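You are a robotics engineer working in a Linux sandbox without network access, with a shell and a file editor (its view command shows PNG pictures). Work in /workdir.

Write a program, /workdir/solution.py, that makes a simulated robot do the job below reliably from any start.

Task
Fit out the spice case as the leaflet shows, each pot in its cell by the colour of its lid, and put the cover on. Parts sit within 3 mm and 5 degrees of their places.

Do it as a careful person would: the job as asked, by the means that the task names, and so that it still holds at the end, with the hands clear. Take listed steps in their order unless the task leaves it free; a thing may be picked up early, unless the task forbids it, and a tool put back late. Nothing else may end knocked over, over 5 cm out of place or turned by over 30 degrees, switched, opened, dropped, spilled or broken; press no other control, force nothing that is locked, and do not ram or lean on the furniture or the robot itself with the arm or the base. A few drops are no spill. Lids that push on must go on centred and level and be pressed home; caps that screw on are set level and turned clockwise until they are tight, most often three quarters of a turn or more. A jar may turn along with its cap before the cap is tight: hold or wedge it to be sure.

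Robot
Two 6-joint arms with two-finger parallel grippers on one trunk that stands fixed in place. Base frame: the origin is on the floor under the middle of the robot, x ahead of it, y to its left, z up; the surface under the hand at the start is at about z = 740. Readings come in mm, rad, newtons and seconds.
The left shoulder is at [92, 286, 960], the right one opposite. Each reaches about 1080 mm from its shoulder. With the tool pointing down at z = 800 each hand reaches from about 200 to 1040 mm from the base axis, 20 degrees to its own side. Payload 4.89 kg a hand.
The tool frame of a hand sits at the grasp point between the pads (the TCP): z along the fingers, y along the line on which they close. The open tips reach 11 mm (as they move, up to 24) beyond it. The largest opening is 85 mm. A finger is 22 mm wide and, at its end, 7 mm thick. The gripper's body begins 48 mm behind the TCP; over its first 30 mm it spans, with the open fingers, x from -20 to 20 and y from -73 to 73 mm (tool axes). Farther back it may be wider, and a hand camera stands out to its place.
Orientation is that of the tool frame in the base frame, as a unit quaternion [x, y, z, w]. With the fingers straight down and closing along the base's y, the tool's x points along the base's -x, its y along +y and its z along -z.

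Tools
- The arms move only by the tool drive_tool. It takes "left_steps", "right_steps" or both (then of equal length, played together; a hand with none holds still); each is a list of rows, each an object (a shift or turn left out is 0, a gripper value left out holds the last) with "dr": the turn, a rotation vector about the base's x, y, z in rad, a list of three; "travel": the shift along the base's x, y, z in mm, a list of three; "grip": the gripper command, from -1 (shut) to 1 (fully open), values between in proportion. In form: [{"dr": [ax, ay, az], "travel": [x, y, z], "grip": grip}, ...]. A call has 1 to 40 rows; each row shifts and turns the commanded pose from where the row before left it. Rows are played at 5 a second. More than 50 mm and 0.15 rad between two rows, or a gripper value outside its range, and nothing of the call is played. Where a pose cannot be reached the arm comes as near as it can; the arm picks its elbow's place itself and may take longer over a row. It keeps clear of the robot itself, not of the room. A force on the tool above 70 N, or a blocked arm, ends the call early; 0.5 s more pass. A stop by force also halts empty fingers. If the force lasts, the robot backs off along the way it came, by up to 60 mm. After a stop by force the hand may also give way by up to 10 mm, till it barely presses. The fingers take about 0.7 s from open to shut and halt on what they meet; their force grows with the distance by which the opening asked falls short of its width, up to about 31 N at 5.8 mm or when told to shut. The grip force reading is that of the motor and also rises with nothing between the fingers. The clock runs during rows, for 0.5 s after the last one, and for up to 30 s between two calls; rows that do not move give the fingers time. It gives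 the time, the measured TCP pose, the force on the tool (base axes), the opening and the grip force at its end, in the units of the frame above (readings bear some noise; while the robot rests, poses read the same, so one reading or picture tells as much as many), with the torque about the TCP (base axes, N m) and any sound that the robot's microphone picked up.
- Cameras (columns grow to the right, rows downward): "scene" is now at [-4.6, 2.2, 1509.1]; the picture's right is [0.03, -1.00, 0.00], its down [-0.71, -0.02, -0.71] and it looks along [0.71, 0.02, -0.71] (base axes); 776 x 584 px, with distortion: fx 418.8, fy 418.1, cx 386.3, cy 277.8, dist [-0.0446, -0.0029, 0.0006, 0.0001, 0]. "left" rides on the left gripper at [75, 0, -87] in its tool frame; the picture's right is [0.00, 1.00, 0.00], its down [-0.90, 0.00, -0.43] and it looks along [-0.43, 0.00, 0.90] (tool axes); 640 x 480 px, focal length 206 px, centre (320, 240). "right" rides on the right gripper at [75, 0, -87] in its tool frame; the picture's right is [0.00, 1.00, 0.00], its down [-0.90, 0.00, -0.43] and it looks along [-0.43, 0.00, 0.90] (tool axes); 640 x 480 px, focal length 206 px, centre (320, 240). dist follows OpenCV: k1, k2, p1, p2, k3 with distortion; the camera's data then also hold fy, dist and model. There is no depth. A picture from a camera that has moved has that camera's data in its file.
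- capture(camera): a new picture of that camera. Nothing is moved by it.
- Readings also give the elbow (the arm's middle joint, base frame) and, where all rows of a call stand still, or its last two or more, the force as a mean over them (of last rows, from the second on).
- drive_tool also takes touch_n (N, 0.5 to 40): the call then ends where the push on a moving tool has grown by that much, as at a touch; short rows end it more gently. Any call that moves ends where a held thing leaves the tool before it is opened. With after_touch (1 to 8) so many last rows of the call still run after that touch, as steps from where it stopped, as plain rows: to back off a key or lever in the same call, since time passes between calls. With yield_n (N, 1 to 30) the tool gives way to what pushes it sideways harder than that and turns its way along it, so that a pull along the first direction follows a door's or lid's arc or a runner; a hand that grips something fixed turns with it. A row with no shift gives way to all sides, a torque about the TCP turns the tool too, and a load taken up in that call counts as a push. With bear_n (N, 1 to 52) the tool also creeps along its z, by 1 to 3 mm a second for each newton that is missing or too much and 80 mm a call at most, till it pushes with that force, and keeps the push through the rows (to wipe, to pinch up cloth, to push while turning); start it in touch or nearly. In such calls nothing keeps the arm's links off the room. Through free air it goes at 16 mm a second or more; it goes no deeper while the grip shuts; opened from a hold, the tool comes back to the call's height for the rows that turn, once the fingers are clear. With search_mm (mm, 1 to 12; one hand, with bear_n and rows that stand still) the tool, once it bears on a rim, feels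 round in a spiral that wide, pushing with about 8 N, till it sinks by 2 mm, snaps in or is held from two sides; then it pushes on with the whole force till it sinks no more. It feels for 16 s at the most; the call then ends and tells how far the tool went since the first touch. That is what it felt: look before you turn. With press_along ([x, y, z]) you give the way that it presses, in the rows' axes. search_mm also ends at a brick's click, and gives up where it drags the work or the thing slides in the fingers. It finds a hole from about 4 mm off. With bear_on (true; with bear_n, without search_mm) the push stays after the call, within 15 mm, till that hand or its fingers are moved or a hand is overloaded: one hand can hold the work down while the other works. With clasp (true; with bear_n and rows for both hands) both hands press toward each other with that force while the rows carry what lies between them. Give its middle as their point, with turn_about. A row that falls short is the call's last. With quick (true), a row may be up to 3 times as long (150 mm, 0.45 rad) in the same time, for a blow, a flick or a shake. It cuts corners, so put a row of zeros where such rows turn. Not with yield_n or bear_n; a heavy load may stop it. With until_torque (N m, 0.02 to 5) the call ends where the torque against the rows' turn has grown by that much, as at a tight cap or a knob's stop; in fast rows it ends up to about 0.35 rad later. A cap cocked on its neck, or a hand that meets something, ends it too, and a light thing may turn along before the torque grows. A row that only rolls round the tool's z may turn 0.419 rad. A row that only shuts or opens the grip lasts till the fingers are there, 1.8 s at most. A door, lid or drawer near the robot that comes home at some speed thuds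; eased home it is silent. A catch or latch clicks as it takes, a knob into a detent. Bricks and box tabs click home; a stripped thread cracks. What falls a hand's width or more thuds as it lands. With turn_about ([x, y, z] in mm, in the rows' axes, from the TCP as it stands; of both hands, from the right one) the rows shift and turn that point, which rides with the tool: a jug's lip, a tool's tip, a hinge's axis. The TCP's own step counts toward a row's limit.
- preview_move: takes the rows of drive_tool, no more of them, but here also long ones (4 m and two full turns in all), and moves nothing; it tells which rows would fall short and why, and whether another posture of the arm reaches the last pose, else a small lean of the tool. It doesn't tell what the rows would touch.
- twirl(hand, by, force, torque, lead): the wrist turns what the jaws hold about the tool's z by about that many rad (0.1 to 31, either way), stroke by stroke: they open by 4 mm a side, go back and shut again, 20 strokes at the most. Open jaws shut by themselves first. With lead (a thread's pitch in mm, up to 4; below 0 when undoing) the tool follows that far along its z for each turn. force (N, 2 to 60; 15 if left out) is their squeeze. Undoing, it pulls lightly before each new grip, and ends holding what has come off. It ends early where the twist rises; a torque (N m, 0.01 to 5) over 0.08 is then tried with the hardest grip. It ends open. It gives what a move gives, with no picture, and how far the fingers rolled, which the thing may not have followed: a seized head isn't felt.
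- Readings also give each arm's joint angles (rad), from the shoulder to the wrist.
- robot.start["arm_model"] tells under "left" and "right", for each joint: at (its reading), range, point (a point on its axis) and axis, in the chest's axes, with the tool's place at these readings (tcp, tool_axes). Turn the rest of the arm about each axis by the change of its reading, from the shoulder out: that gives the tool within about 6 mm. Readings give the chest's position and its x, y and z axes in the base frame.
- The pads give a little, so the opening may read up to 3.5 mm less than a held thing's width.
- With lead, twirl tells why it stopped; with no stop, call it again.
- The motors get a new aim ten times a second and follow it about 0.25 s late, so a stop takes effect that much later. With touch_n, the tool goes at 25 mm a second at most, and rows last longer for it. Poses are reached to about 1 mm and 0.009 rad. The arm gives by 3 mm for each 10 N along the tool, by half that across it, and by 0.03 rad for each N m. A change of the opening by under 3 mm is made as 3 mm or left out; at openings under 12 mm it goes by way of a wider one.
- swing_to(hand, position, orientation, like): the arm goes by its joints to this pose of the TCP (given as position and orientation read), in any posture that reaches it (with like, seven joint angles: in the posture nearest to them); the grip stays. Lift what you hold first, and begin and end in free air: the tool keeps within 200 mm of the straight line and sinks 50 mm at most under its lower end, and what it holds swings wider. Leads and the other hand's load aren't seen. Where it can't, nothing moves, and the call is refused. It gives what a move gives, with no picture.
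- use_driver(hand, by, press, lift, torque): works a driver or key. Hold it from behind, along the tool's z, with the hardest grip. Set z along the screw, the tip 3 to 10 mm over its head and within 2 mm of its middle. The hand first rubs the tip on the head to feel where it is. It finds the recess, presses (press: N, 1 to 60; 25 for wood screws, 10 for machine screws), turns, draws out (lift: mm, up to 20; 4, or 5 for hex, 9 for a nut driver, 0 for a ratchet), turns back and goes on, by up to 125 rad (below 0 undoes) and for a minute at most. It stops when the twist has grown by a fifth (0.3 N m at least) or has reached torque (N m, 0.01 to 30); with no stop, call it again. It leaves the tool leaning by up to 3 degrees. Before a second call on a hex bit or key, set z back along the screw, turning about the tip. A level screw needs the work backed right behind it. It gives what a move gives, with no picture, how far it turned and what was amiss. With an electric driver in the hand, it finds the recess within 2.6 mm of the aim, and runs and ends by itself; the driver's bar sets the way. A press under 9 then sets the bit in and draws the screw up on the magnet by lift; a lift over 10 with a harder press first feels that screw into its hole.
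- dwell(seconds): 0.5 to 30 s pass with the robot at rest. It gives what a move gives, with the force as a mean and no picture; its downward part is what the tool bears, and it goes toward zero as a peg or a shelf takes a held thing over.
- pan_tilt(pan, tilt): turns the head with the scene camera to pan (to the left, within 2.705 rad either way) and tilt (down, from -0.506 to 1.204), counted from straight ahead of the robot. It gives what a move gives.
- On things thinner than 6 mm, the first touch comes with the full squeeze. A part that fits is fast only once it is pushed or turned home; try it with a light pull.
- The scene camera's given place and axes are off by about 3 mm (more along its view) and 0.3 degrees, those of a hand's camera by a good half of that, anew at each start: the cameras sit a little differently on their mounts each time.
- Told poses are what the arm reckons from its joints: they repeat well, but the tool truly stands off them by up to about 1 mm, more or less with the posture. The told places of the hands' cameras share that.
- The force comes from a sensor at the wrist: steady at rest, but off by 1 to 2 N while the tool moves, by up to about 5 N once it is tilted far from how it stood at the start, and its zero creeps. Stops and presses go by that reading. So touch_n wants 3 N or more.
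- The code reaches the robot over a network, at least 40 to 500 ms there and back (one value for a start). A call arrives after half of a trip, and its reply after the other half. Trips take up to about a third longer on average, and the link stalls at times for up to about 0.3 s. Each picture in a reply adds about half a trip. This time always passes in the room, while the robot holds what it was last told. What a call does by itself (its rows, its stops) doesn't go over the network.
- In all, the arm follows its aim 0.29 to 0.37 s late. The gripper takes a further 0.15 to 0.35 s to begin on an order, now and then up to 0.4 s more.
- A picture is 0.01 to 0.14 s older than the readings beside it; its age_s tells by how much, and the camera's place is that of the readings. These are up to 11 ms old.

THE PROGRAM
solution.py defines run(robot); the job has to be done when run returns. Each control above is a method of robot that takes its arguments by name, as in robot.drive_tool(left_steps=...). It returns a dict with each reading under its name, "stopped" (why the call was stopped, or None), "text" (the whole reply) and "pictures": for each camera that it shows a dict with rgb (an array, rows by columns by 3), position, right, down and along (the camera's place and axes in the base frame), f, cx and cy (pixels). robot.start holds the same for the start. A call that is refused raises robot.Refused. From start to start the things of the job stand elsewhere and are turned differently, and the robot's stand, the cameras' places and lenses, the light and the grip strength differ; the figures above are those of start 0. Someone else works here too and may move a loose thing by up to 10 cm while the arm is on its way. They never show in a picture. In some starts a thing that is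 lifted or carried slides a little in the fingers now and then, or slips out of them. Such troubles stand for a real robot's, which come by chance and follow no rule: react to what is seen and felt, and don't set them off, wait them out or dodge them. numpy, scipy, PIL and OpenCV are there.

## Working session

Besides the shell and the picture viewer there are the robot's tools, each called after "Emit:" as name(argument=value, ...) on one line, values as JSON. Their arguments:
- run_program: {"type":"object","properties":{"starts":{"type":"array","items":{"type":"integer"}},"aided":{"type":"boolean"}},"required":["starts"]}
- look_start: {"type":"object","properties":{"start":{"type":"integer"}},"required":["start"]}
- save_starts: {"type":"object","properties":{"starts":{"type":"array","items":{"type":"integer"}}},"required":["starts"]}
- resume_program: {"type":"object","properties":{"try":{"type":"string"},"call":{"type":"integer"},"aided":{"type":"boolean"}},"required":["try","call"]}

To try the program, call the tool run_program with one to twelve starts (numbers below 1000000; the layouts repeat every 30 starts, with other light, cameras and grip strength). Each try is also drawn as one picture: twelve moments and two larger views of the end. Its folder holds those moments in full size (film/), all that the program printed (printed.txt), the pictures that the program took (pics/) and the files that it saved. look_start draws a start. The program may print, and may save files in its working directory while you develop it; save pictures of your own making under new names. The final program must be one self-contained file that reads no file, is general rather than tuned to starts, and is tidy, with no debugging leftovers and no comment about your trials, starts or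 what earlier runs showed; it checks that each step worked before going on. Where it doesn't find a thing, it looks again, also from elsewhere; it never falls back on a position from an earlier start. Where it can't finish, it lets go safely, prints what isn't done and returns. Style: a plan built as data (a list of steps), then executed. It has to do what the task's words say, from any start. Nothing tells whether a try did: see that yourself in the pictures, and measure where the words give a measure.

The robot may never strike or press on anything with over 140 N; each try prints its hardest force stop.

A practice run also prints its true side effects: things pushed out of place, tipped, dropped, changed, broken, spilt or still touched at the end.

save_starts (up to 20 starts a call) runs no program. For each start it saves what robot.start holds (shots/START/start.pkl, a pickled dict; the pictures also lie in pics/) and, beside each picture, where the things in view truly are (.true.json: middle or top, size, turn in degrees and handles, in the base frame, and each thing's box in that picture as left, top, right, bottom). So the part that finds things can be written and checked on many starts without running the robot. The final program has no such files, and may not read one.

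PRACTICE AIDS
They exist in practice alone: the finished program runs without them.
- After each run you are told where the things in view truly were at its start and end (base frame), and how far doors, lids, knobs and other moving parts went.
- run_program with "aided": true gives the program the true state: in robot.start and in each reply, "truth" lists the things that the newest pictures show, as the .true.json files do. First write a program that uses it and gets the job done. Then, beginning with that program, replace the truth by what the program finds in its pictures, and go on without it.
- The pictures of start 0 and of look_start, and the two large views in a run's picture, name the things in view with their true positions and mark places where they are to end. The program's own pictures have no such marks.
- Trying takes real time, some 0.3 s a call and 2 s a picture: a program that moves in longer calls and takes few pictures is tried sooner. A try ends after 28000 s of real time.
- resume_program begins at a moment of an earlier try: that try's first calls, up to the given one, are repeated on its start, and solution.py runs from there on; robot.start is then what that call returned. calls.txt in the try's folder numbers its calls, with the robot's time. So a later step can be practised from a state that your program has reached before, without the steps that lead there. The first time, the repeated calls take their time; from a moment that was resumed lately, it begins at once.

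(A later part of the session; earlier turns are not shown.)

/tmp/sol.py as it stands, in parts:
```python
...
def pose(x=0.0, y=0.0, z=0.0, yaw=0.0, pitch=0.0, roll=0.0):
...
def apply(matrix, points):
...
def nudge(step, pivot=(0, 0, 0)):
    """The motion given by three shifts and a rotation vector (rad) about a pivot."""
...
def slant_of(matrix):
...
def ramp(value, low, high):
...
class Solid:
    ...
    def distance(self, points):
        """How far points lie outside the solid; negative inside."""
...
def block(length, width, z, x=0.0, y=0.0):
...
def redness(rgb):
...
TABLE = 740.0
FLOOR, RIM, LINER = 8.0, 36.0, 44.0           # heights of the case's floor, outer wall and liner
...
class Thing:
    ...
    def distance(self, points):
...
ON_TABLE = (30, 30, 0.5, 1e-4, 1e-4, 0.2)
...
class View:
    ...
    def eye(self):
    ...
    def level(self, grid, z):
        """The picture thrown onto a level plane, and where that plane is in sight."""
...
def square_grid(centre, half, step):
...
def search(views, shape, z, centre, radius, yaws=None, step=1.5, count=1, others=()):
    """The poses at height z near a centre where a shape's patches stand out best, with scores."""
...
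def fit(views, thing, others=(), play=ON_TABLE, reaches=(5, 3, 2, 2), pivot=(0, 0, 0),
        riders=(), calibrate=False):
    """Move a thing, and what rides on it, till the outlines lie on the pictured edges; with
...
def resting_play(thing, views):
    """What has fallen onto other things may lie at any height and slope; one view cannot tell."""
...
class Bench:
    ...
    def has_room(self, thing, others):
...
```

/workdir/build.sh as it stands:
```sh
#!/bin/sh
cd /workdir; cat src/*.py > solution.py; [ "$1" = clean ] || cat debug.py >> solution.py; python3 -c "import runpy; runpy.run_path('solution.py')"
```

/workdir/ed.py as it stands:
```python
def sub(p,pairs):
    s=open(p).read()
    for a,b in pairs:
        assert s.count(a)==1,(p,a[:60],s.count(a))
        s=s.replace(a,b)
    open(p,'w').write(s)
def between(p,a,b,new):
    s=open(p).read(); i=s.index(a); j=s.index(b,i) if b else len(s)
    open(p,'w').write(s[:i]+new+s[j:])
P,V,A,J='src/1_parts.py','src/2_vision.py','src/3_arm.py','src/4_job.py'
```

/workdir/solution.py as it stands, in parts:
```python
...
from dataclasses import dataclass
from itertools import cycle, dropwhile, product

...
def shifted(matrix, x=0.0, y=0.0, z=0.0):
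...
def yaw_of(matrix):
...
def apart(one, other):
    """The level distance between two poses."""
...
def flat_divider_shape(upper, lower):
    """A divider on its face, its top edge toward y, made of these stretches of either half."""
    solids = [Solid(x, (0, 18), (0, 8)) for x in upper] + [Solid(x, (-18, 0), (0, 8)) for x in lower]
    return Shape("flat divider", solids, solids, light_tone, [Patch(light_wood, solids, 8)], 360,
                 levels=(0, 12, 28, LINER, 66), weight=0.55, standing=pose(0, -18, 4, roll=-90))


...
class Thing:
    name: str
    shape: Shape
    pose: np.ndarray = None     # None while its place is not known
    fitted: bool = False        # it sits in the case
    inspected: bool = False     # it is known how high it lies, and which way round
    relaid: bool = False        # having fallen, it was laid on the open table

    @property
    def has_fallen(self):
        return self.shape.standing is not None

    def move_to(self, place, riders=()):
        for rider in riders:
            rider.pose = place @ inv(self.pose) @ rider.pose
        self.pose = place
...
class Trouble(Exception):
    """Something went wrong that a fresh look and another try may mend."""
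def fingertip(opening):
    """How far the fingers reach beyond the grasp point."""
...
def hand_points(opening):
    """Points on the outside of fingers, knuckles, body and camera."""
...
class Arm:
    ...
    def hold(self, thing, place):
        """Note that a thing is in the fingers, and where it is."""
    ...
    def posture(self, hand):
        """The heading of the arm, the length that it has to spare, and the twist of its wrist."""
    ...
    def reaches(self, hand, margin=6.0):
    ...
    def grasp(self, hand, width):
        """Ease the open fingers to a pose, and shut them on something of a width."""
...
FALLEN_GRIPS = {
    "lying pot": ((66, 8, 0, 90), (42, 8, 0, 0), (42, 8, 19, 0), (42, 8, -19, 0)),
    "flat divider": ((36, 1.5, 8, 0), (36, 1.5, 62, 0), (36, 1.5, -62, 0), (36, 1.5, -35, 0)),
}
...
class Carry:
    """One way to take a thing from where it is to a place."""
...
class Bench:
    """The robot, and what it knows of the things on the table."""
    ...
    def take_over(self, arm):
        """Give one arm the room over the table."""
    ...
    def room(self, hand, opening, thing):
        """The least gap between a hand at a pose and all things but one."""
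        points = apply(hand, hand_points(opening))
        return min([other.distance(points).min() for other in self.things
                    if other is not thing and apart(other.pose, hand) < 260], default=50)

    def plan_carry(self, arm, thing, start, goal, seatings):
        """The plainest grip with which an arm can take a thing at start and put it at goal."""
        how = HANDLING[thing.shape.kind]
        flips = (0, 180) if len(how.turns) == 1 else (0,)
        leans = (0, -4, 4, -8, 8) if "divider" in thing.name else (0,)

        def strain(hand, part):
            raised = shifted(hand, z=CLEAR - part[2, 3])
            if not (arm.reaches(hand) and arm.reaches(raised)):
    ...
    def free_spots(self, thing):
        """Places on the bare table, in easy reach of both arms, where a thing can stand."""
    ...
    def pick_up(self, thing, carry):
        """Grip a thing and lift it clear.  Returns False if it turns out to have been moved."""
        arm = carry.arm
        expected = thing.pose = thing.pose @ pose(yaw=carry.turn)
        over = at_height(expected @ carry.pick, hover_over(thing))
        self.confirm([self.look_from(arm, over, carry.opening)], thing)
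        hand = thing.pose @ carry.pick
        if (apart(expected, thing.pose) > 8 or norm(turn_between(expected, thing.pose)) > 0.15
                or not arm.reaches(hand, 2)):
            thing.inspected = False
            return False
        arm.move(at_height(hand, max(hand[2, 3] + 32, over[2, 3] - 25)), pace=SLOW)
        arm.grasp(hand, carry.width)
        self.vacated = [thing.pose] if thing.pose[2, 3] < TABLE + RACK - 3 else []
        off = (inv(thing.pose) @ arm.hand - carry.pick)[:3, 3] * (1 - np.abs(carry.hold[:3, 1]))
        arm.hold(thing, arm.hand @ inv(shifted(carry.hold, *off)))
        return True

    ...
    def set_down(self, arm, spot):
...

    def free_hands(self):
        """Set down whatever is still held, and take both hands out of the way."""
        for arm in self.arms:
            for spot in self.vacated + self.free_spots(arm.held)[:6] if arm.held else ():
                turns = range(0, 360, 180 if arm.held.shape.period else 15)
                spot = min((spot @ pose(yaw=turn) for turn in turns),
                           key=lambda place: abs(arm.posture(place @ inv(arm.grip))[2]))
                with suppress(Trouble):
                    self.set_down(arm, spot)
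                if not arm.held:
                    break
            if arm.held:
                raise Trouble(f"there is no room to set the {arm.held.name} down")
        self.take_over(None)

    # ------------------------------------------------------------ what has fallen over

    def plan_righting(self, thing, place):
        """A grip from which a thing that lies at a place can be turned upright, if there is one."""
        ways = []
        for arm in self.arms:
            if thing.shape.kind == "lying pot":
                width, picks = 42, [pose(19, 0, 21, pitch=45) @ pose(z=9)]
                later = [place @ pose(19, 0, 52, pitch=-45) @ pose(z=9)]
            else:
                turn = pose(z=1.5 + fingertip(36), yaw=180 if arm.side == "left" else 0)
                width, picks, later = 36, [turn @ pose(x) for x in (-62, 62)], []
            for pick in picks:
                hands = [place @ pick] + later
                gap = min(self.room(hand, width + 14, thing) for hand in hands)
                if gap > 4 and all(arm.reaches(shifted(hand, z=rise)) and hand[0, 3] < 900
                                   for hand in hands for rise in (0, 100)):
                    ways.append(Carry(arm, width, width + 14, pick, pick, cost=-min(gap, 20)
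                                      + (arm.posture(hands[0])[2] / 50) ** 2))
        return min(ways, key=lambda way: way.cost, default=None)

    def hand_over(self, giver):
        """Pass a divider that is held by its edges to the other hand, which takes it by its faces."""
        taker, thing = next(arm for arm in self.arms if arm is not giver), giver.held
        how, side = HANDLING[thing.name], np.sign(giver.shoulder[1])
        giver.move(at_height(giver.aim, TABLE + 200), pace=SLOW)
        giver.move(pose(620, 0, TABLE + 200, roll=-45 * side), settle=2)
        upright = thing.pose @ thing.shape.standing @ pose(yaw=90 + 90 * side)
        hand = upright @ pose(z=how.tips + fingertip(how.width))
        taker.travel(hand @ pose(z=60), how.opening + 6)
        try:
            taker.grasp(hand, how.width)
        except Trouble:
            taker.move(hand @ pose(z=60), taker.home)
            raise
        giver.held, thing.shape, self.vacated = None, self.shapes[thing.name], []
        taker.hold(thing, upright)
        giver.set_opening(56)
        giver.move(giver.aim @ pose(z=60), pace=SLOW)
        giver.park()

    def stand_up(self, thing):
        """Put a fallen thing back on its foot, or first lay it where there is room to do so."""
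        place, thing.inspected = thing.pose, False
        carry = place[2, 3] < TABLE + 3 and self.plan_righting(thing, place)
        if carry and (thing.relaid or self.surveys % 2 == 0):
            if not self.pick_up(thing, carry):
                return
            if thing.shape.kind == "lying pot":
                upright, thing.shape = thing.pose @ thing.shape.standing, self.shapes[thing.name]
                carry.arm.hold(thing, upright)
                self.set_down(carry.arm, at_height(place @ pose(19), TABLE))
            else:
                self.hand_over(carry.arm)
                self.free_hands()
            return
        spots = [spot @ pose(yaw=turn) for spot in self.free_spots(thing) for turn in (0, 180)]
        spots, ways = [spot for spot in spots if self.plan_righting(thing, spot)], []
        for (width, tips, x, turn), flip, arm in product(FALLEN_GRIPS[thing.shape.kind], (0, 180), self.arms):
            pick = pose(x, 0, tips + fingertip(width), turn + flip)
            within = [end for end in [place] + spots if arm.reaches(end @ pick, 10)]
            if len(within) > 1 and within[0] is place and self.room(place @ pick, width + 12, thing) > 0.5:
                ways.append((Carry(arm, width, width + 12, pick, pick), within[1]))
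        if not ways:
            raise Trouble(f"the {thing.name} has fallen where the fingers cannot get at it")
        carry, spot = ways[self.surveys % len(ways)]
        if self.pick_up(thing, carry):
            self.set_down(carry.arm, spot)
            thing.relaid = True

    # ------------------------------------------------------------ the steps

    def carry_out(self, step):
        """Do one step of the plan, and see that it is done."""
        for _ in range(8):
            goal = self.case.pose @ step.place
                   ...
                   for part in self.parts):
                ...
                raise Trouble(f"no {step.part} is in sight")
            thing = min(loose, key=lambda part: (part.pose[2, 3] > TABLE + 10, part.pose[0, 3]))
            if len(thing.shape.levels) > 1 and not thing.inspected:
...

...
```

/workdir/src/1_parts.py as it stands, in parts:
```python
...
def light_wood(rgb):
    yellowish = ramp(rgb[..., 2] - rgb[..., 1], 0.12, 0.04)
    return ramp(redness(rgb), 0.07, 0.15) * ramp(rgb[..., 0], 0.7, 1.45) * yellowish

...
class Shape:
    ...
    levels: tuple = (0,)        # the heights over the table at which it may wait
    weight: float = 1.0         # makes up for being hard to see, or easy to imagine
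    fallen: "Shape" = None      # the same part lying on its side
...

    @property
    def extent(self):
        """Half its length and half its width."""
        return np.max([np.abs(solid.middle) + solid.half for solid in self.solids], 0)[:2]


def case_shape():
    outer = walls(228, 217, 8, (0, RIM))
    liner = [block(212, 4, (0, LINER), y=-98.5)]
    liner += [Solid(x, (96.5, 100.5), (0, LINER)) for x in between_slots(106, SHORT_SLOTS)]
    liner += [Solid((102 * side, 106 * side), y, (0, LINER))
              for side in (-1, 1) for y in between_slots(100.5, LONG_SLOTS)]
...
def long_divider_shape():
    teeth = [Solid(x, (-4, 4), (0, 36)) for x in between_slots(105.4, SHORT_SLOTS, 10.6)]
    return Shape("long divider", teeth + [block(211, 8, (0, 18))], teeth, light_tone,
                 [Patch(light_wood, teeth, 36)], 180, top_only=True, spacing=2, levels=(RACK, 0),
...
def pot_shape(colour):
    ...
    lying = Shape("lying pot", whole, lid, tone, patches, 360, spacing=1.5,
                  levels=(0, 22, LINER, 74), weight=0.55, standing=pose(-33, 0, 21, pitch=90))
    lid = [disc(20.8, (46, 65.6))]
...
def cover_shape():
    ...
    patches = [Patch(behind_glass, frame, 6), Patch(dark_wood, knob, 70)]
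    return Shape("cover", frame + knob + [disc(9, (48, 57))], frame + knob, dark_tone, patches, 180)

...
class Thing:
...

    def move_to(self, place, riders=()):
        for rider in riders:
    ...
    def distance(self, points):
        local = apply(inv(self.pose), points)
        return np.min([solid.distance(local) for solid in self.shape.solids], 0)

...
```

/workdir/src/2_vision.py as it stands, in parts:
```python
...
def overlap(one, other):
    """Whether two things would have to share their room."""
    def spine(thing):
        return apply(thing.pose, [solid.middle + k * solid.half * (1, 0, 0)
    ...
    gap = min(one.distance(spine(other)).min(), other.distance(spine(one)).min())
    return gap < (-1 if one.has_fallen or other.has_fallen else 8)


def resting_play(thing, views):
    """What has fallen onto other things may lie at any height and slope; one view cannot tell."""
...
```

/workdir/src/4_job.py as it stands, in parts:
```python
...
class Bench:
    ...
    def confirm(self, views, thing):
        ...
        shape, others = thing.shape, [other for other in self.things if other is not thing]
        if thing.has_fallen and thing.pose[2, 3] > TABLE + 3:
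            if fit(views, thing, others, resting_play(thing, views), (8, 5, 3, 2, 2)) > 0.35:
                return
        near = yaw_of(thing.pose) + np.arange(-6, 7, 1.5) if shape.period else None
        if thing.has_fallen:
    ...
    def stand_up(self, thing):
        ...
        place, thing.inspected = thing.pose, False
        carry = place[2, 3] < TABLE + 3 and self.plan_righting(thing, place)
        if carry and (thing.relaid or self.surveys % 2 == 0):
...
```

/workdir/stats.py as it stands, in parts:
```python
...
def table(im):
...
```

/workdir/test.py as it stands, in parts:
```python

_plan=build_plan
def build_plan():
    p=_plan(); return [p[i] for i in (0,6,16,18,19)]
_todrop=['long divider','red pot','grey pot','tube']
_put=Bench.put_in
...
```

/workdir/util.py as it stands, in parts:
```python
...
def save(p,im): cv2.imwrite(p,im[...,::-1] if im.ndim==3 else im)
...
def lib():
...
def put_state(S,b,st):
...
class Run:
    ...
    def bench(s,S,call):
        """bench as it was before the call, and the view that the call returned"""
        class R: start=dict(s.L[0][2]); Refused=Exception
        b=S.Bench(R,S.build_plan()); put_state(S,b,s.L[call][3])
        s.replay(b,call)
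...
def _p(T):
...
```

View /tmp/m.png

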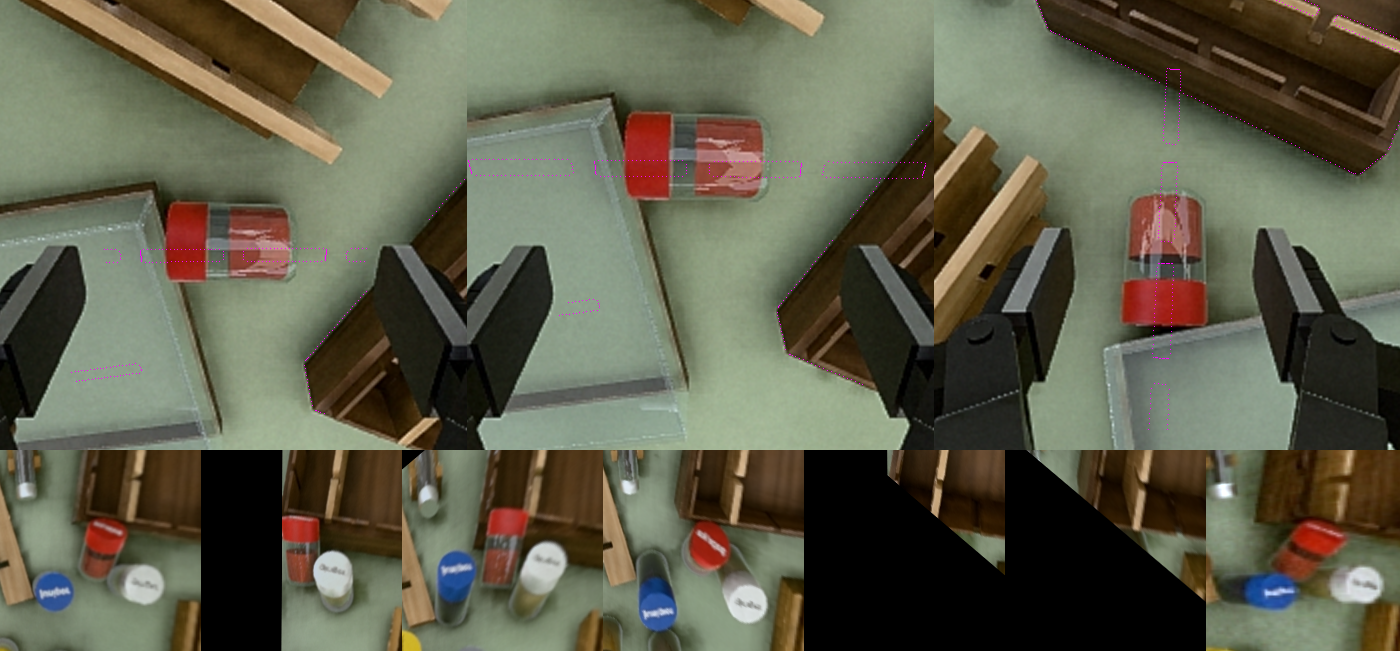

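```bash
cd /workdir && grep -hE "^\[c(65|122|124) .*long div" runs/013_start*/printed.txt | grep -v STEP| cut -c1-170; python3 - <<'E'
from ed import *
sub(P,[("""    return ramp(redness(rgb), 0.07, 0.15) * ramp(rgb[..., 0], 0.7, 1.45) * yellowish""",
"""    brown = ramp(redness(rgb), 0.07, 0.15) * ramp(redness(rgb), 0.46, 0.38)
    return brown * yellowish * ramp(rgb[..., 0], 0.7, 1.45)"""),
("""    weight: float = 1.0 ""","""    glass: tuple = ()           # solids that are in the way but hide nothing
    weight: float = 1.0 """),
("for solid in self.shape.solids], 0)","for solid in (*self.shape.solids, *self.shape.glass)], 0)"),
("frame + knob, dark_tone, patches, 180)","frame + knob, dark_tone, patches, 180,\n                 glass=(block(222, 211, (0, 48)),))"),
("levels=(0, 22, LINER, 74), weight","levels=(0, 14, 28, LINER, 60, 74), weight")])
between(V,"def resting_play",None,'''def settle(views, thing, others, reach):
    """Fit a thing at rest.  What has fallen onto others may lie at any height and slope."""
    if not thing.has_fallen or thing.lies_on_table or len(views) == 1:
        return fit(views, thing, others, ON_TABLE, (reach, 3, 2, 2))
    start, pivot = thing.pose, thing.shape.outline[0].middle
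    rolls = thing.shape.kind == "lying pot"
    play, ranking = (30, 30, 10, 1e-4 if rolls else 0.4, 0.4, 0.3), []
    for slope in (0, -0.6, 0.6) if slant_of(start) < 1 else (0,):
        thing.pose = start @ nudge(slope * np.eye(6)[4 if rolls else 3], pivot)
        support = fit(views, thing, others, play, (reach + 3, reach, 3, 2, 2), pivot)
        lowest = min(thing.spine[:, 2]) - TABLE
        ranking.append((support if lowest > (12 if rolls else 1) else 0.0, thing.pose))
    support, thing.pose = max(ranking, key=lambda pair: pair[0])
    return 0.9 * support


def sightings(views, shape, centre, radius, count, others, step, reach, yaws=None, levels=None):
    """Things of a shape that the views bear out near a centre, each with its merit."""
    found, taken = [], others if shape.standing is None else ()
    for z in levels or [TABLE + level for level in shape.levels]:
        for score, place in search(views, shape, z, centre, radius, yaws, step, count, taken):
            if score > 0.12:
                thing = Thing(shape.kind, shape, place)
                support = settle(views, thing, others, reach)
                if support > 0.3:
                    found.append((shape.weight * score * support, thing))
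    return sorted(found, key=lambda pair: -pair[0])


''')
between(V,"    def spine(thing):","    return gap <","    gap = min(one.distance(other.spine).min(), other.distance(one.spine).min())\n")
sub(P,[("    def move_to(self",'''    @property
    def lies_on_table(self):
        return self.pose[2, 3] < TABLE + 3 and slant_of(self.pose) < 3

    @property
    def spine(self):
        """Points along the middles of its solids."""
        return apply(self.pose, [solid.middle + k * solid.half * (1, 0, 0)
                                 for solid in self.shape.solids for k in (-0.7, 0, 0.7)])

    def move_to(self''')])
sub(J,[("""        if thing.has_fallen and thing.pose[2, 3] > TABLE + 3:
            if fit(views, thing, others, resting_play(thing, views), (8, 5, 3, 2, 2)) > 0.35:
                return
""","""        if thing.has_fallen and (len(views) == 1 or not thing.lies_on_table):
            if settle(views, thing, others, 6) > 0.35:
                return
"""),("carry = place[2, 3] < TABLE + 3 and","carry = thing.lies_on_table and")])
E
cat > t14.py <<'E'
import util,sys,numpy as np,time,cv2
from util import _p
S=util.lib(); inv=np.linalg.inv
def sv(rn,last,shapes):
    R=util.Run(rn); b,_,_=R.bench(S,last); V=[R.bench(S,c)[2] for c in [c for c in R.pic if c<=last][-7:]]; util.put_state(S,b,R.L[last+1][3])
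    for nm,f in shapes:
        sh=b.shapes[nm]; sh=sh.fallen if f else sh; t=time.time(); O=[b.case]
        F=S.sightings(V,sh,b.table.pose[:2,3],680,3 if f else 6,O,3,3)
        print(rn,last,nm,sh.kind,'%.0fs'%(time.time()-t))
        for m,x in [(m,x) for m,x in F if b.has_room(x,O)][:3 if f else 7]: print('    %.2f'%m,_p(x.pose),S.apply(x.pose,(0,0,21 if 'pot' in nm else 4)))
if __name__=='__main__':
  sv('13:2',122,[('long divider',0),('long divider',1),('red pot',1)]); sv('13:4',124,[('long divider',1),('red pot',1)])
E
python3 t14.py
```

```text
[c65 p26 t156]      long divider (697.91 190.30 759.13 | 108.97 0.0 -0.0) [0.33, 0.25, 0.25]
[c65 p26 t144]      long divider (831.00 103.21 756.40 | 98.56 0.0 -0.0) [0.28, 0.26, 0.19]
13:2 122 long divider long divider 3s
    0.34 (758.85 210.17 759.37 | 108.59 0.0 -0.0) [758.85 210.17 763.37]
    0.26 (420.23 -343.71 756.64 | 67.54 0.0 -0.0) [ 420.23 -343.71  760.64]
    0.26 (479.72 -368.56 756.78 | 67.51 0.0 -0.0) [ 479.72 -368.56  760.78]
    0.25 (454.73 -344.96 756.86 | 67.57 0.0 -0.0) [ 454.73 -344.96  760.86]
    0.15 (513.52 -286.83 756.85 | 67.56 -0.0 -0.0) [ 513.52 -286.83  760.85]
    0.13 (453.03 -264.45 756.77 | 67.53 -0.0 -0.0) [ 453.03 -264.45  760.77]
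    0.06 (672.11 230.74 737.91 | 108.47 -0.0 -0.0) [672.11 230.74 741.91]
13:2 122 long divider flat divider 15s
    0.19 (753.69 58.23 740.97 | 164.84 -0.0 -0.0) [753.69  58.23 744.97]
    0.11 (753.70 59.83 743.12 | 165.08 -0.1 13.4) [753.95  60.73 747.01]
    0.06 (765.29 212.24 778.56 | -71.64 -0.3 -54.7) [768.38 213.28 780.88]
13:2 122 red pot lying pot 10s
    0.20 (591.54 -291.54 742.24 | -82.42 4.9 0.3) [ 591.66 -293.35  763.16]
    0.19 (591.41 -293.92 740.02 | -81.98 0.0 0.0) [ 591.41 -293.92  761.02]
    0.12 (597.40 -345.24 742.60 | 97.39 7.7 2.7) [ 598.03 -342.32  763.38]
13:4 124 long divider flat divider 16s
    0.25 (585.15 -56.42 739.14 | -106.84 -0.0 -0.0) [585.15 -56.42 743.14]
    0.16 (584.17 -56.41 739.61 | -106.86 -0.1 -10.9) [584.89 -56.62 743.54]
    0.08 (584.11 -55.87 739.51 | 73.23 0.2 11.2) [584.86 -56.08 743.43]
13:4 124 red pot lying pot 10s
    0.13 (714.44 -31.35 757.48 | -87.10 -38.5 4.2) [712.24 -18.42 773.88]
    0.11 (712.30 -31.58 757.42 | -87.15 -38.6 -1.7) [712.27 -18.48 773.83]
    0.10 (713.94 -68.52 787.85 | 92.95 40.1 1.8) [713.9  -54.99 803.91]
```

```bash
cd /workdir && python3 - <<'E'
from ed import *
s=open(P).read().replace("weight=0.55","weight=0.7"); open(P,'w').write(s)
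sub(P,[("    relaid: bool = False        # having fallen, it was laid on the open table\n","    misses: int = 0             # grips in a row that have not lifted it\n"),
("< TABLE + 3 and slant_of(self.pose) < 3","< TABLE + 4 and slant_of(self.pose) < 7")])
sub(V,[("""    return 0.9 * support
""","""    if thing.lies_on_table:
        thing.pose = pose(*thing.pose[:2, 3], TABLE, yaw_of(thing.pose))
        return settle(views, thing, others, reach)
    return support * (1 - (thing.pose[2, 3] - TABLE) / 300)
""")])
sub(J,[("""between a hand at a pose and all things but one.\"\"\"
        points = apply(hand, hand_points(opening))
        return min([other.distance(points).min() for other in self.things
                    if other is not thing and apart(other.pose, hand) < 260], default=50)
""","""between a hand at a pose and all things but one.\"\"\"
        points = apply(hand, hand_points(opening))
        return min([other.distance(points).min() for other in self.things
                    if other is not thing and apart(other.pose, hand) < 320], default=50)

    def allows(self, arm, hand, opening, thing):
        \"\"\"Whether an arm can come down to a pose, clear of the things, the table and, where
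        the hand is tilted, the leaflet on the far half of the table.\"\"\"
        camera, wrist = apply(hand, [(-95, 0, 75), (0, 0, 150)])
        return (arm.reaches(hand, 10) and arm.reaches(shifted(hand, z=100)) and camera[2] > TABLE + 30
                and wrist[0] < max(hand[0, 3] + 30, self.table.pose[0, 3] + 100)
                and self.room(hand, opening, thing) > 1)
""")])
between(J,"    def free_hands","    # ------------------------------------------------------------ what has",'''    def landings(self, arm):
        """Places where an arm can set down what it holds, each turned as suits the arm best."""
        def strain(place):
            hand = place @ inv(arm.grip)
            return (arm.posture(hand)[2] / 100) ** 2 + 3 * hand[0, 2]

        thing = arm.held
        for spot in self.vacated + self.free_spots(thing):
            places = [spot @ pose(yaw=turn) for turn in range(0, 360, 180 if thing.shape.period else 15)]
            places = [place for place in places
                      if self.allows(arm, place @ inv(arm.grip), arm.opening + 9, thing)]
            if places:
                yield min(places, key=strain)

    def free_hands(self):
        """Set down whatever is still held, and take both hands out of the way."""
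        for arm in self.arms:
            for place in islice(self.landings(arm), 6) if arm.held else ():
                with suppress(Trouble):
                    self.set_down(arm, place)
                if not arm.held:
                    break
            if arm.held:
                raise Trouble(f"there is no room to set the {arm.held.name} down")
        self.take_over(None)

''')
sub(P,[("dropwhile, product","dropwhile, islice, product")])
between(J,"    def plan_righting","    def hand_over",'''    def plan_grip(self, thing, place, width, picks):
        """Of some pairs of arm and grip, the one that best suits a thing lying at a place."""
        ways = [Carry(arm, width, width + 13, pick, pick, cost=(arm.posture(place @ pick)[2] / 60) ** 2
                      - min(self.room(place @ pick, width + 13, thing), 15))
                for arm, pick in picks if self.allows(arm, place @ pick, width + 13, thing)]
        return min(ways, key=lambda way: round(way.cost), default=None)

    def plan_righting(self, thing, place):
        """A grip from which a thing that lies at a place can be turned upright."""
        if thing.shape.kind == "lying pot":
            picks = [pose(19, 0, 21, pitch=tilt) @ pose(z=9, yaw=flip)
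                     for tilt, flip in ((45, 0), (45, 180), (30, 180))]
            return self.plan_grip(thing, place, 42, product(self.arms, picks))
        return self.plan_grip(thing, place, 36, [(arm, pose(x, 0, 1.5 + fingertip(36), flip))
                                                 for arm, flip in zip(self.arms, (180, 0))
                                                 for x in ((62, -62) if flip else (-62, 62))])

''')
between(J,"        place, thing.inspected = thing.pose, False","    # ------------------------------------------------------------ the steps",'''        ways = [(self.plan_righting(thing, thing.pose), None)]
        spots = [spot @ pose(yaw=turn) for spot in self.free_spots(thing) for turn in (0, 180)]
        spots = [spot for spot in spots if self.plan_righting(thing, spot)]
        for width, tips, x, turn in FALLEN_GRIPS[thing.shape.kind]:
            picks = [pose(x, 0, tips + fingertip(width), turn + flip) for flip in (0, 180)]
            carry = self.plan_grip(thing, thing.pose, width, product(self.arms, picks))
            ways += [(carry, spot) for spot in spots
                     if carry and self.allows(carry.arm, spot @ carry.pick, carry.opening, thing)][:1]
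        ways = [way for way in ways if way[0]]
        if not ways:
            raise Trouble(f"the {thing.name} has fallen where the fingers cannot get at it")
        carry, spot = ways[thing.misses % len(ways)]
        thing.inspected = False
        if not self.pick_up(thing, carry):
            return
        if spot is not None:
            self.set_down(carry.arm, spot)
            return
        self.vacated = []
        if thing.shape.kind == "lying pot":
            carry.arm.hold(thing, thing.pose @ thing.shape.standing)
            thing.shape = self.shapes[thing.name]
        else:
            self.hand_over(carry.arm)
        self.free_hands()

''')
sub(J,[("giver.held, thing.shape, self.vacated = None, self.shapes[thing.name], []","giver.held, thing.shape = None, self.shapes[thing.name]"),
("        arm.grasp(hand, carry.width)\n","        thing.misses += 1\n        arm.grasp(hand, carry.width)\n        thing.misses = 0\n"),
("key=lambda part: (part.pose[2, 3] > TABLE + 10, part.pose[0, 3]))","key=lambda part: (not part.has_fallen, not part.lies_on_table,\n                                                 part.pose[0, 3]))")])
E
./build.sh && cat test.py >> solution.py
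```

```text
(no output)
```

Emit:
run_program(starts=[2,4], aided=true)

```text
start 2: the program ran to its end; ended at 1228 s after 455 calls; force stops 0; side effects: none; picture: runs/014_start2/film.png
truly, at the start (base frame, mm): spice case middle [634.0, -86.0, 766.0], turned 159.0 degrees; long divider middle [699.0, 190.0, 776.0], turned -72.0 degrees; long divider middle [729.0, 200.0, 776.0], turned -72.0 degrees; long divider middle [759.0, 210.0, 776.0], turned -72.0 degrees; short divider middle [433.0, -311.0, 776.0], turned -112.0 degrees; short divider middle [463.0, -324.0, 776.0], turned -112.0 degrees; short divider middle [493.0, -336.0, 776.0], turned -112.0 degrees; paprika pot middle [605.0, 211.0, 773.0], turned -177.0 degrees; saffron pot middle [731.0, 457.0, 773.0], turned 40.0 degrees; turmeric pot middle [445.0, 234.0, 773.0], turned -122.0 degrees; cardamom pot middle [609.0, 426.0, 773.0], turned -73.0 degrees; fennel pot middle [419.0, 337.0, 773.0], turned 21.0 degrees; juniper pot middle [510.0, 113.0, 773.0], turned -104.0 degrees; sumac pot middle [520.0, 285.0, 773.0], turned -90.0 degrees; mace pot middle [515.0, 349.0, 773.0], turned -107.0 degrees; clove pot middle [429.0, 141.0, 773.0], turned -119.0 degrees
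truly, at the end (base frame, mm): spice case middle [635.0, -86.0, 766.0], turned 159.0 degrees; long divider middle [617.0, -130.0, 766.0], turned -21.0 degrees; long divider middle [752.0, 64.0, 744.0], turned -12.0 degrees; long divider middle [759.0, 210.0, 776.0], turned -72.0 degrees; short divider middle [433.0, -311.0, 776.0], turned -112.0 degrees; short divider middle [463.0, -323.0, 776.0], turned -112.0 degrees; short divider middle [543.0, -227.0, 758.0], turned -15.0 degrees; paprika pot middle [681.0, -183.0, 781.0], turned -104.0 degrees; saffron pot middle [731.0, 457.0, 773.0], turned 40.0 degrees; turmeric pot middle [444.0, 233.0, 773.0], turned -121.0 degrees; cardamom pot middle [609.0, 426.0, 773.0], turned -73.0 degrees; fennel pot middle [419.0, 337.0, 773.0], turned 21.0 degrees; juniper pot middle [510.0, 113.0, 773.0], turned -104.0 degrees; sumac pot middle [447.0, 286.0, 773.0], turned -85.0 degrees; mace pot middle [515.0, 349.0, 773.0], turned -107.0 degrees; clove pot middle [429.0, 141.0, 773.0], turned -119.0 degrees

start 4: the program ran to its end; ended at 1194 s after 491 calls; force stops 0; side effects: none; picture: runs/014_start4/film.png
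truly, at the start (base frame, mm): spice case middle [807.0, -152.0, 766.0], turned 99.0 degrees; long divider middle [832.0, 103.0, 776.0], turned -82.0 degrees; long divider middle [863.0, 108.0, 776.0], turned -82.0 degrees; long divider middle [895.0, 113.0, 776.0], turned -82.0 degrees; short divider middle [589.0, -485.0, 776.0], turned -100.0 degrees; short divider middle [620.0, -491.0, 776.0], turned -100.0 degrees; short divider middle [652.0, -496.0, 776.0], turned -100.0 degrees; paprika pot middle [761.0, 88.0, 773.0], turned -127.0 degrees; saffron pot middle [773.0, 294.0, 773.0], turned -77.0 degrees; turmeric pot middle [592.0, 114.0, 773.0], turned -88.0 degrees; cardamom pot middle [584.0, 325.0, 773.0], turned 14.0 degrees; fennel pot middle [573.0, 216.0, 773.0], turned -84.0 degrees; juniper pot middle [652.0, 26.0, 773.0], turned -8.0 degrees; sumac pot middle [661.0, 216.0, 773.0], turned -82.0 degrees; mace pot middle [669.0, 299.0, 773.0], turned 130.0 degrees; clove pot middle [556.0, -4.0, 773.0], turned 84.0 degrees
truly, at the end (base frame, mm): spice case middle [807.0, -152.0, 766.0], turned 99.0 degrees; long divider middle [761.0, -160.0, 766.0], turned -81.0 degrees; long divider middle [592.0, -36.0, 744.0], turned -104.0 degrees; long divider middle [895.0, 113.0, 776.0], turned -82.0 degrees; short divider middle [589.0, -485.0, 776.0], turned -100.0 degrees; short divider middle [620.0, -491.0, 776.0], turned -100.0 degrees; short divider middle [652.0, -496.0, 776.0], turned -100.0 degrees; paprika pot middle [748.0, -244.0, 781.0], turned 157.0 degrees; saffron pot middle [773.0, 294.0, 773.0], turned -77.0 degrees; turmeric pot middle [592.0, 114.0, 773.0], turned -88.0 degrees; cardamom pot middle [584.0, 325.0, 773.0],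 turned 14.0 degrees; fennel pot middle [573.0, 216.0, 773.0], turned -84.0 degrees; juniper pot middle [650.0, 27.0, 773.0], turned -6.0 degrees; sumac pot middle [661.0, 216.0, 773.0], turned -82.0 degrees; mace pot middle [669.0, 299.0, 773.0], turned 130.0 degrees; clove pot middle [556.0, -4.0, 773.0], turned 84.0 degrees
```

```bash
cd /workdir; python3 sum.py 14 -f | grep -v '^   \.\.$' | cut -c1-260 | head -70
```

```text
== 014_start2
c35 long divider  L
  c48 TEXT test drop at (770.78 46.69 740.00 | -30.00 0.0 0.0)  
  c Trouble with the long divider: test drop.  
  c52 TRUTH long divider [752.  64. 744.] -12.0 tilt 90  
c65 long divider  L
  c78 TRUTH short divider [ 596. -122.  853.] -21.0 tilt 0  
  c Trouble with the long divider: the long divider did not meet the case.  
   .. relay
  c83 TRUTH short divider [ 543. -227.  853.] -15.0 tilt 0  
   .. gap0.1
  c91 TRUTH short divider [ 543. -227.  758.] -15.0 tilt 0  
c104 long divider  L gap-0.2 seat[-0.3 -0.1 0.4|0.5 0.0 s1.00]
c137 red pot  R
  c147 TEXT test drop at (510.78 58.69 740.00 | 0.00 0.0 0.0)  
  c Trouble with the red pot: test drop.  
  c151 TRUTH paprika pot [488. -10. 761.] 174.0 tilt 90  
  c164 FALLEN red pot (488.19 -2.50 746.21 | -94.09 12.3 0.1) [0.17, 0.15, 0.14, 0.13, 0.1, 0.06]  
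c164 red pot  L relay
  c Trouble with the red pot: something is in the way where the red pot was to stand.  
   .. relay gap-0.1
  c188 TRUTH paprika pot [488.  -6. 761.] 173.0 tilt 90  
  c201 FALLEN red pot (725.80 450.88 763.73 | 44.56 -15.0 -4.1) [0.14, 0.14, 0.12, 0.11, 0.1, 0.07, 0.05]  
c201 red pot  L(tilt 45,0)
  c Trouble with the red pot: the red pot is not where it was.  
  c223 FALLEN red pot (488.46 -5.24 740.15 | -96.91 -0.0 -0.0) [0.24, 0.15, 0.13, 0.09, 0.09, 0.09, 0.07, 0.07, 0.06, 0.06]  
c223 red pot  L relay gap0.1
  c242 TRUTH paprika pot [615. 178. 761.] -90.0 tilt 90  
   .. L(tilt 45,0) relay gap3.0 R gap0.5 seat[-0.7 0.6 1.0|-0.3 0.1 s0.70]
c277 grey pot  R
  c286 TEXT ['heard: thud']  
  c286 TEXT test drop at (626.78 178.69 740.00 | 0.00 0.0 0.0)  
  c Trouble with the grey pot: test drop.  
  c303 FALLEN grey pot (663.01 170.55 745.80 | -74.57 8.5 2.0) [0.17, 0.14, 0.13, 0.05]  
c303 grey pot  L(tilt 45,0)
  c Trouble with the grey pot: the fingers met something on their way.  
  c328 FALLEN grey pot (667.12 165.97 741.25 | -77.04 -0.0 -0.0) [0.14, 0.11, 0.1, 0.05]  
c328 grey pot  L relay
  c Trouble with the grey pot: something is in the way where the grey pot was to stand.  
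   .. relay gap0.1
  c364 FALLEN grey pot (654.56 172.03 746.42 | -73.32 11.0 2.6) [0.2, 0.16, 0.14, 0.05]  
c364 grey pot  L(tilt 45,0)
  c Trouble with the grey pot: the fingers met something on their way.  
  c389 FALLEN grey pot (654.60 170.90 746.45 | -74.13 8.2 2.2) [0.16, 0.14, 0.1]  
c389 grey pot  L relay
  c Trouble with the grey pot: something is in the way where the grey pot was to stand.  
   .. relay gap0.3
  c425 FALLEN grey pot (502.10 266.95 786.99 | 42.96 25.4 1.8) [0.11, 0.09, 0.06, 0.05]  
c425 grey pot 
  c429 TRUTH sumac pot [447. 286. 773.] -85.0 tilt 0  
  c Trouble with the grey pot: the grey pot is not where it was.  
  c445 FALLEN grey pot (651.86 172.04 746.06 | -70.70 10.6 3.6) [0.18, 0.15, 0.13, 0.05]  
c445 grey pot  L(tilt 45,0)
  c Trouble with the grey pot: the fingers met something on their way.  
  c Not done: grey pot, tube, cover  
  c455 END real 1144 cpu 260 seated 2 [c455 p146 t1228] EN
== 014_start4
c35 long divider  L(tilt -5,0)
  c48 TEXT test drop at (592.32 -47.74 740.00 | -105.00 0.0 0.0)  
  c Trouble with the long divider: test drop.  
  c52 TRUTH long divider [592. -36. 744.] -104.0 tilt 90  
c65 long divider  L(tilt -5,0) gap0.4 seat[0.1 0.4 0.3|0.1 -0.0 s0.97]
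c97 red pot  R
  c107 TEXT test drop at (712.32 0.26 740.00 | 0.00 0.0 0.0)  
  c Trouble with the red pot: test drop.  
  c111 TRUTH paprika pot [745.  97. 761.] 30.0 tilt 90  
  c124 FALLEN red pot (746.32 97.00 738.88 | 120.83 0.0 0.0) [0.27, 0.26, 0.15, 0.13, 0.12, 0.09, 0.05]  
c124 red pot  R
  c Trouble with the red pot: the fingers met something on their way.  
  c150 FALLEN red pot (745.24 96.81 739.12 | 120.27 0.0 0.0) [0.26, 0.25, 0.17, 0.16, 0.16, 0.16, 0.12, 0.11, 0.07, 0.04]  
```

```bash
cd /workdir && python3 sum.py 14:4 -f | grep -v '^   \.\.$' | cut -c1-130 | tail -n +15 | grep -v TRUTH | head -48; grep -hE "^\[c65 .* div" runs/014_start*/printed.txt | grep -v STEP| cut -c15-170; grep -E "^\[c(1[678].|3[34].) " runs/014_start2/printed.txt | grep -E "set down|picked" | cut -c1-100; cat > t15.py <<'E'
import util,sys,numpy as np,time,cv2
from util import _p
S=util.lib(); inv=np.linalg.inv
C=[]
for rn,c in (('14:2',164),('14:2',328),('14:4',124),('14:4',491)):
    R=util.Run(rn); c=max(k for k in R.pic if k<=c and R.L[k][1]['camera']=='scene')
    b,arm,v=R.bench(S,c); util.put_state(S,b,R.L[min(c+1,len(R.L)-1)][3])
    g=S.square_grid((640,150),300,0.9); im=np.clip(v.level(g,750)[0]*[140,155,130],0,255).astype('uint8')
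    for i,p in enumerate(b.free_spots(S.Thing('x',b.shapes['red pot'].fallen))[:8]): cv2.circle(im,tuple(int(a) for a in (p[:2,3]-g[0,0])/0.9),3,(255,0,255),-1)
    C.append(im.transpose(1,0,2)[::-1,::-1][60:600])
util.save('/tmp/m.png',np.vstack([np.hstack(C[:2]),np.hstack(C[2:])]))
E
sed -i 's/b=S.Bench(R,S.build_plan());/P=S.build_plan(); P=P if len(s.L[call][3]["things"])>20 else [P[i] for i in (0,6,16,18,19)]; b=S.Bench(R,P);/' util.py; python3 t15.py
```

```text
c150 red pot  L relay
  c Trouble with the red pot: something is in the way where the red pot was to stand.  
   .. relay gap0.1
  c186 FALLEN red pot (745.85 98.09 739.05 | 118.07 0.0 -0.0) [0.24, 0.22, 0.14, 0.1, 0.07, 0.07, 0.07, 0.06]  
c186 red pot  L relay gap0.1
   .. L relay
  c Trouble with the red pot: something is in the way where the red pot was to stand.  
   .. relay gap-0.2
  c238 FALLEN red pot (699.08 5.97 738.88 | 89.72 0.0 0.0) [0.18, 0.16, 0.09, 0.08]  
c238 red pot  L relay gap-0.3
   .. L(tilt 45,0) relay gap-0.8 R gap0.2 seat[-0.4 -0.3 1.2|-0.2 -0.0 s0.67]
c290 grey pot  R
  c299 TEXT ['heard: thud']  
  c299 TEXT test drop at (748.32 92.26 740.00 | 0.00 0.0 0.0)  
  c Trouble with the grey pot: test drop.  
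  c316 FALLEN grey pot (759.30 69.87 740.12 | -91.20 0.0 -0.0) [0.19, 0.19, 0.14, 0.13]  
c316 grey pot  L(tilt 45,0)
  c Trouble with the grey pot: the fingers met something on their way.  
  c341 FALLEN grey pot (757.65 69.16 740.13 | -88.60 0.0 0.0) [0.15, 0.13, 0.12, 0.09, 0.09, 0.06, 0.06, 0.05, 0.05]  
c341 grey pot  L
  c Trouble with the grey pot: the fingers met something on their way.  
  c366 FALLEN grey pot (761.03 69.98 739.95 | -94.23 0.0 0.0) [0.18, 0.16, 0.13, 0.11, 0.08, 0.06, 0.06, 0.05]  
c366 grey pot  L relay gap0.3 L(tilt 45,0)
  c Trouble with the grey pot: the fingers met something on their way.  
  c407 FALLEN grey pot (679.96 121.83 739.61 | 58.59 -0.0 0.0) [0.21, 0.2, 0.09]  
c407 grey pot  L relay
  c Trouble with the grey pot: something is in the way where the grey pot was to stand.  
   .. relay gap0.0
  c443 FALLEN grey pot (672.50 124.11 739.40 | 57.06 0.0 0.0) [0.22, 0.22, 0.14, 0.1, 0.09, 0.09, 0.06, 0.05, 0.05, 0.05]  
c443 grey pot  L(tilt 45,0)
  c Trouble with the grey pot: the fingers met something on their way.  
  c468 FALLEN grey pot (673.55 123.60 739.69 | 58.77 0.0 -0.0) [0.21, 0.2, 0.09, 0.08, 0.08, 0.07, 0.06]  
c468 grey pot  L relay gap0.1 L(tilt -30,0)
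  c Trouble with the grey pot: the grey pot is not where it was.  
  c Not done: grey pot, tube, cover  
  c491 END real 1122 cpu 275 seated 2 [c491 p154 t1194] EN
      long divider (479.84 -368.57 756.70 | 67.60 0.0 -0.0) [0.26, 0.25, 0.25, 0.05]
      long divider (831.78 103.81 756.59 | 98.47 0.0 -0.0) [0.35, 0.25, 0.19, 0.09]
[c174 p58 t436]   picked True 66.9 28.8
[c174 p58 t436]   set down (618.78 170.69 740.00 | 0.00 0.0 0.0)
[c178 p58 t448]   set down (481.32 -7.77 751.06 | -98.31 -2.9 -0.3)
[c337 p107 t885]   picked True 66.4 28.3
[c337 p107 t885]   set down (554.78 162.69 740.00 | 135.00 0.0 0.0)
[c341 p107 t900]   set down (663.20 166.36 744.89 | -76.19 2.3 0.1)Traceback (most recent call last):
  File "/workdir/t15.py", line 9, in <module>
    for i,p in enumerate(b.free_spots(S.Thing('x',b.shapes['red pot'].fallen))[:8]): cv2.circle(im,tuple(int(a) for a in (p[:2,3]-g[0,0])/0.9),3,(255,0,255),-1)
                         ~~~~~~~~~~~~^^^^^^^^^^^^^^^^^^^^^^^^^^^^^^^^^^^^^^^^^
  File "/tmp/sol.py", line 1210, in free_spots
    bare = np.max([bare_table(cv2.blur(rgb, (2, 2))) * seen for rgb, seen in planes], 0) > 0.5
           ~~~~~~^^^^^^^^^^^^^^^^^^^^^^^^^^^^^^^^^^^^^^^^^^^^^^^^^^^^^^^^^^^^^^^^^^^^^^^
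    return _wrapreduction(a, np.maximum, 'max', axis, None, out,
                          keepdims=keepdims, initial=initial, where=where)
    return ufunc.reduce(obj, axis, dtype, out, **passkwargs)
           ~~~~~~~~~~~~^^^^^^^^^^^^^^^^^^^^^^^^^^^^^^^^^^^^^
ValueError: zero-size array to reduction operation maximum which has no identity
```

View /tmp/m.png

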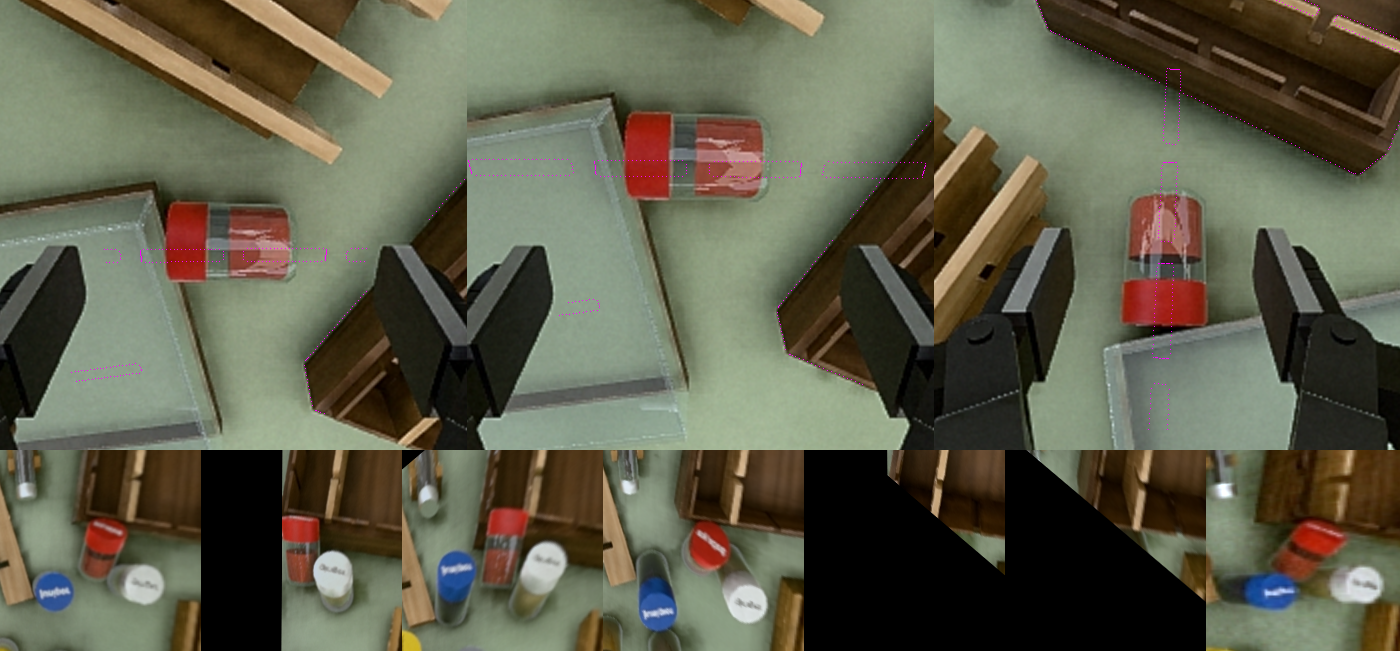

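```bash
cd /workdir && python3 - <<'E'
from ed import *
sub(P,[("        return self.pose[2, 3] < TABLE + 4 and slant_of(self.pose) < 7\n","        return self.spine[:, 2].max() < TABLE + 2 + 1.6 * self.shape.solids[0].middle[2]\n")])
sub(J,[("key=lambda part: (not part.has_fallen, not part.lies_on_table,\n                                                 part.pose[0, 3]))","key=lambda part: (not part.has_fallen, part.pose[2, 3] > TABLE + 9,\n                                                 part.pose[0, 3]))")])
sub('test.py',[("""_plan=build_plan
def build_plan():
    p=_plan(); return [p[i] for i in (0,6,16,18,19)]
""","""_see=Bench.see_through; _k=[-1]
def _see_through(s,step):
    _k[0]+=1
    if _k[0] in (0,6,16,18,19): _see(s,step)
    return True
Bench.see_through=_see_through
""")])
E
./build.sh && cat test.py >> solution.py
```

```text
(no output)
```

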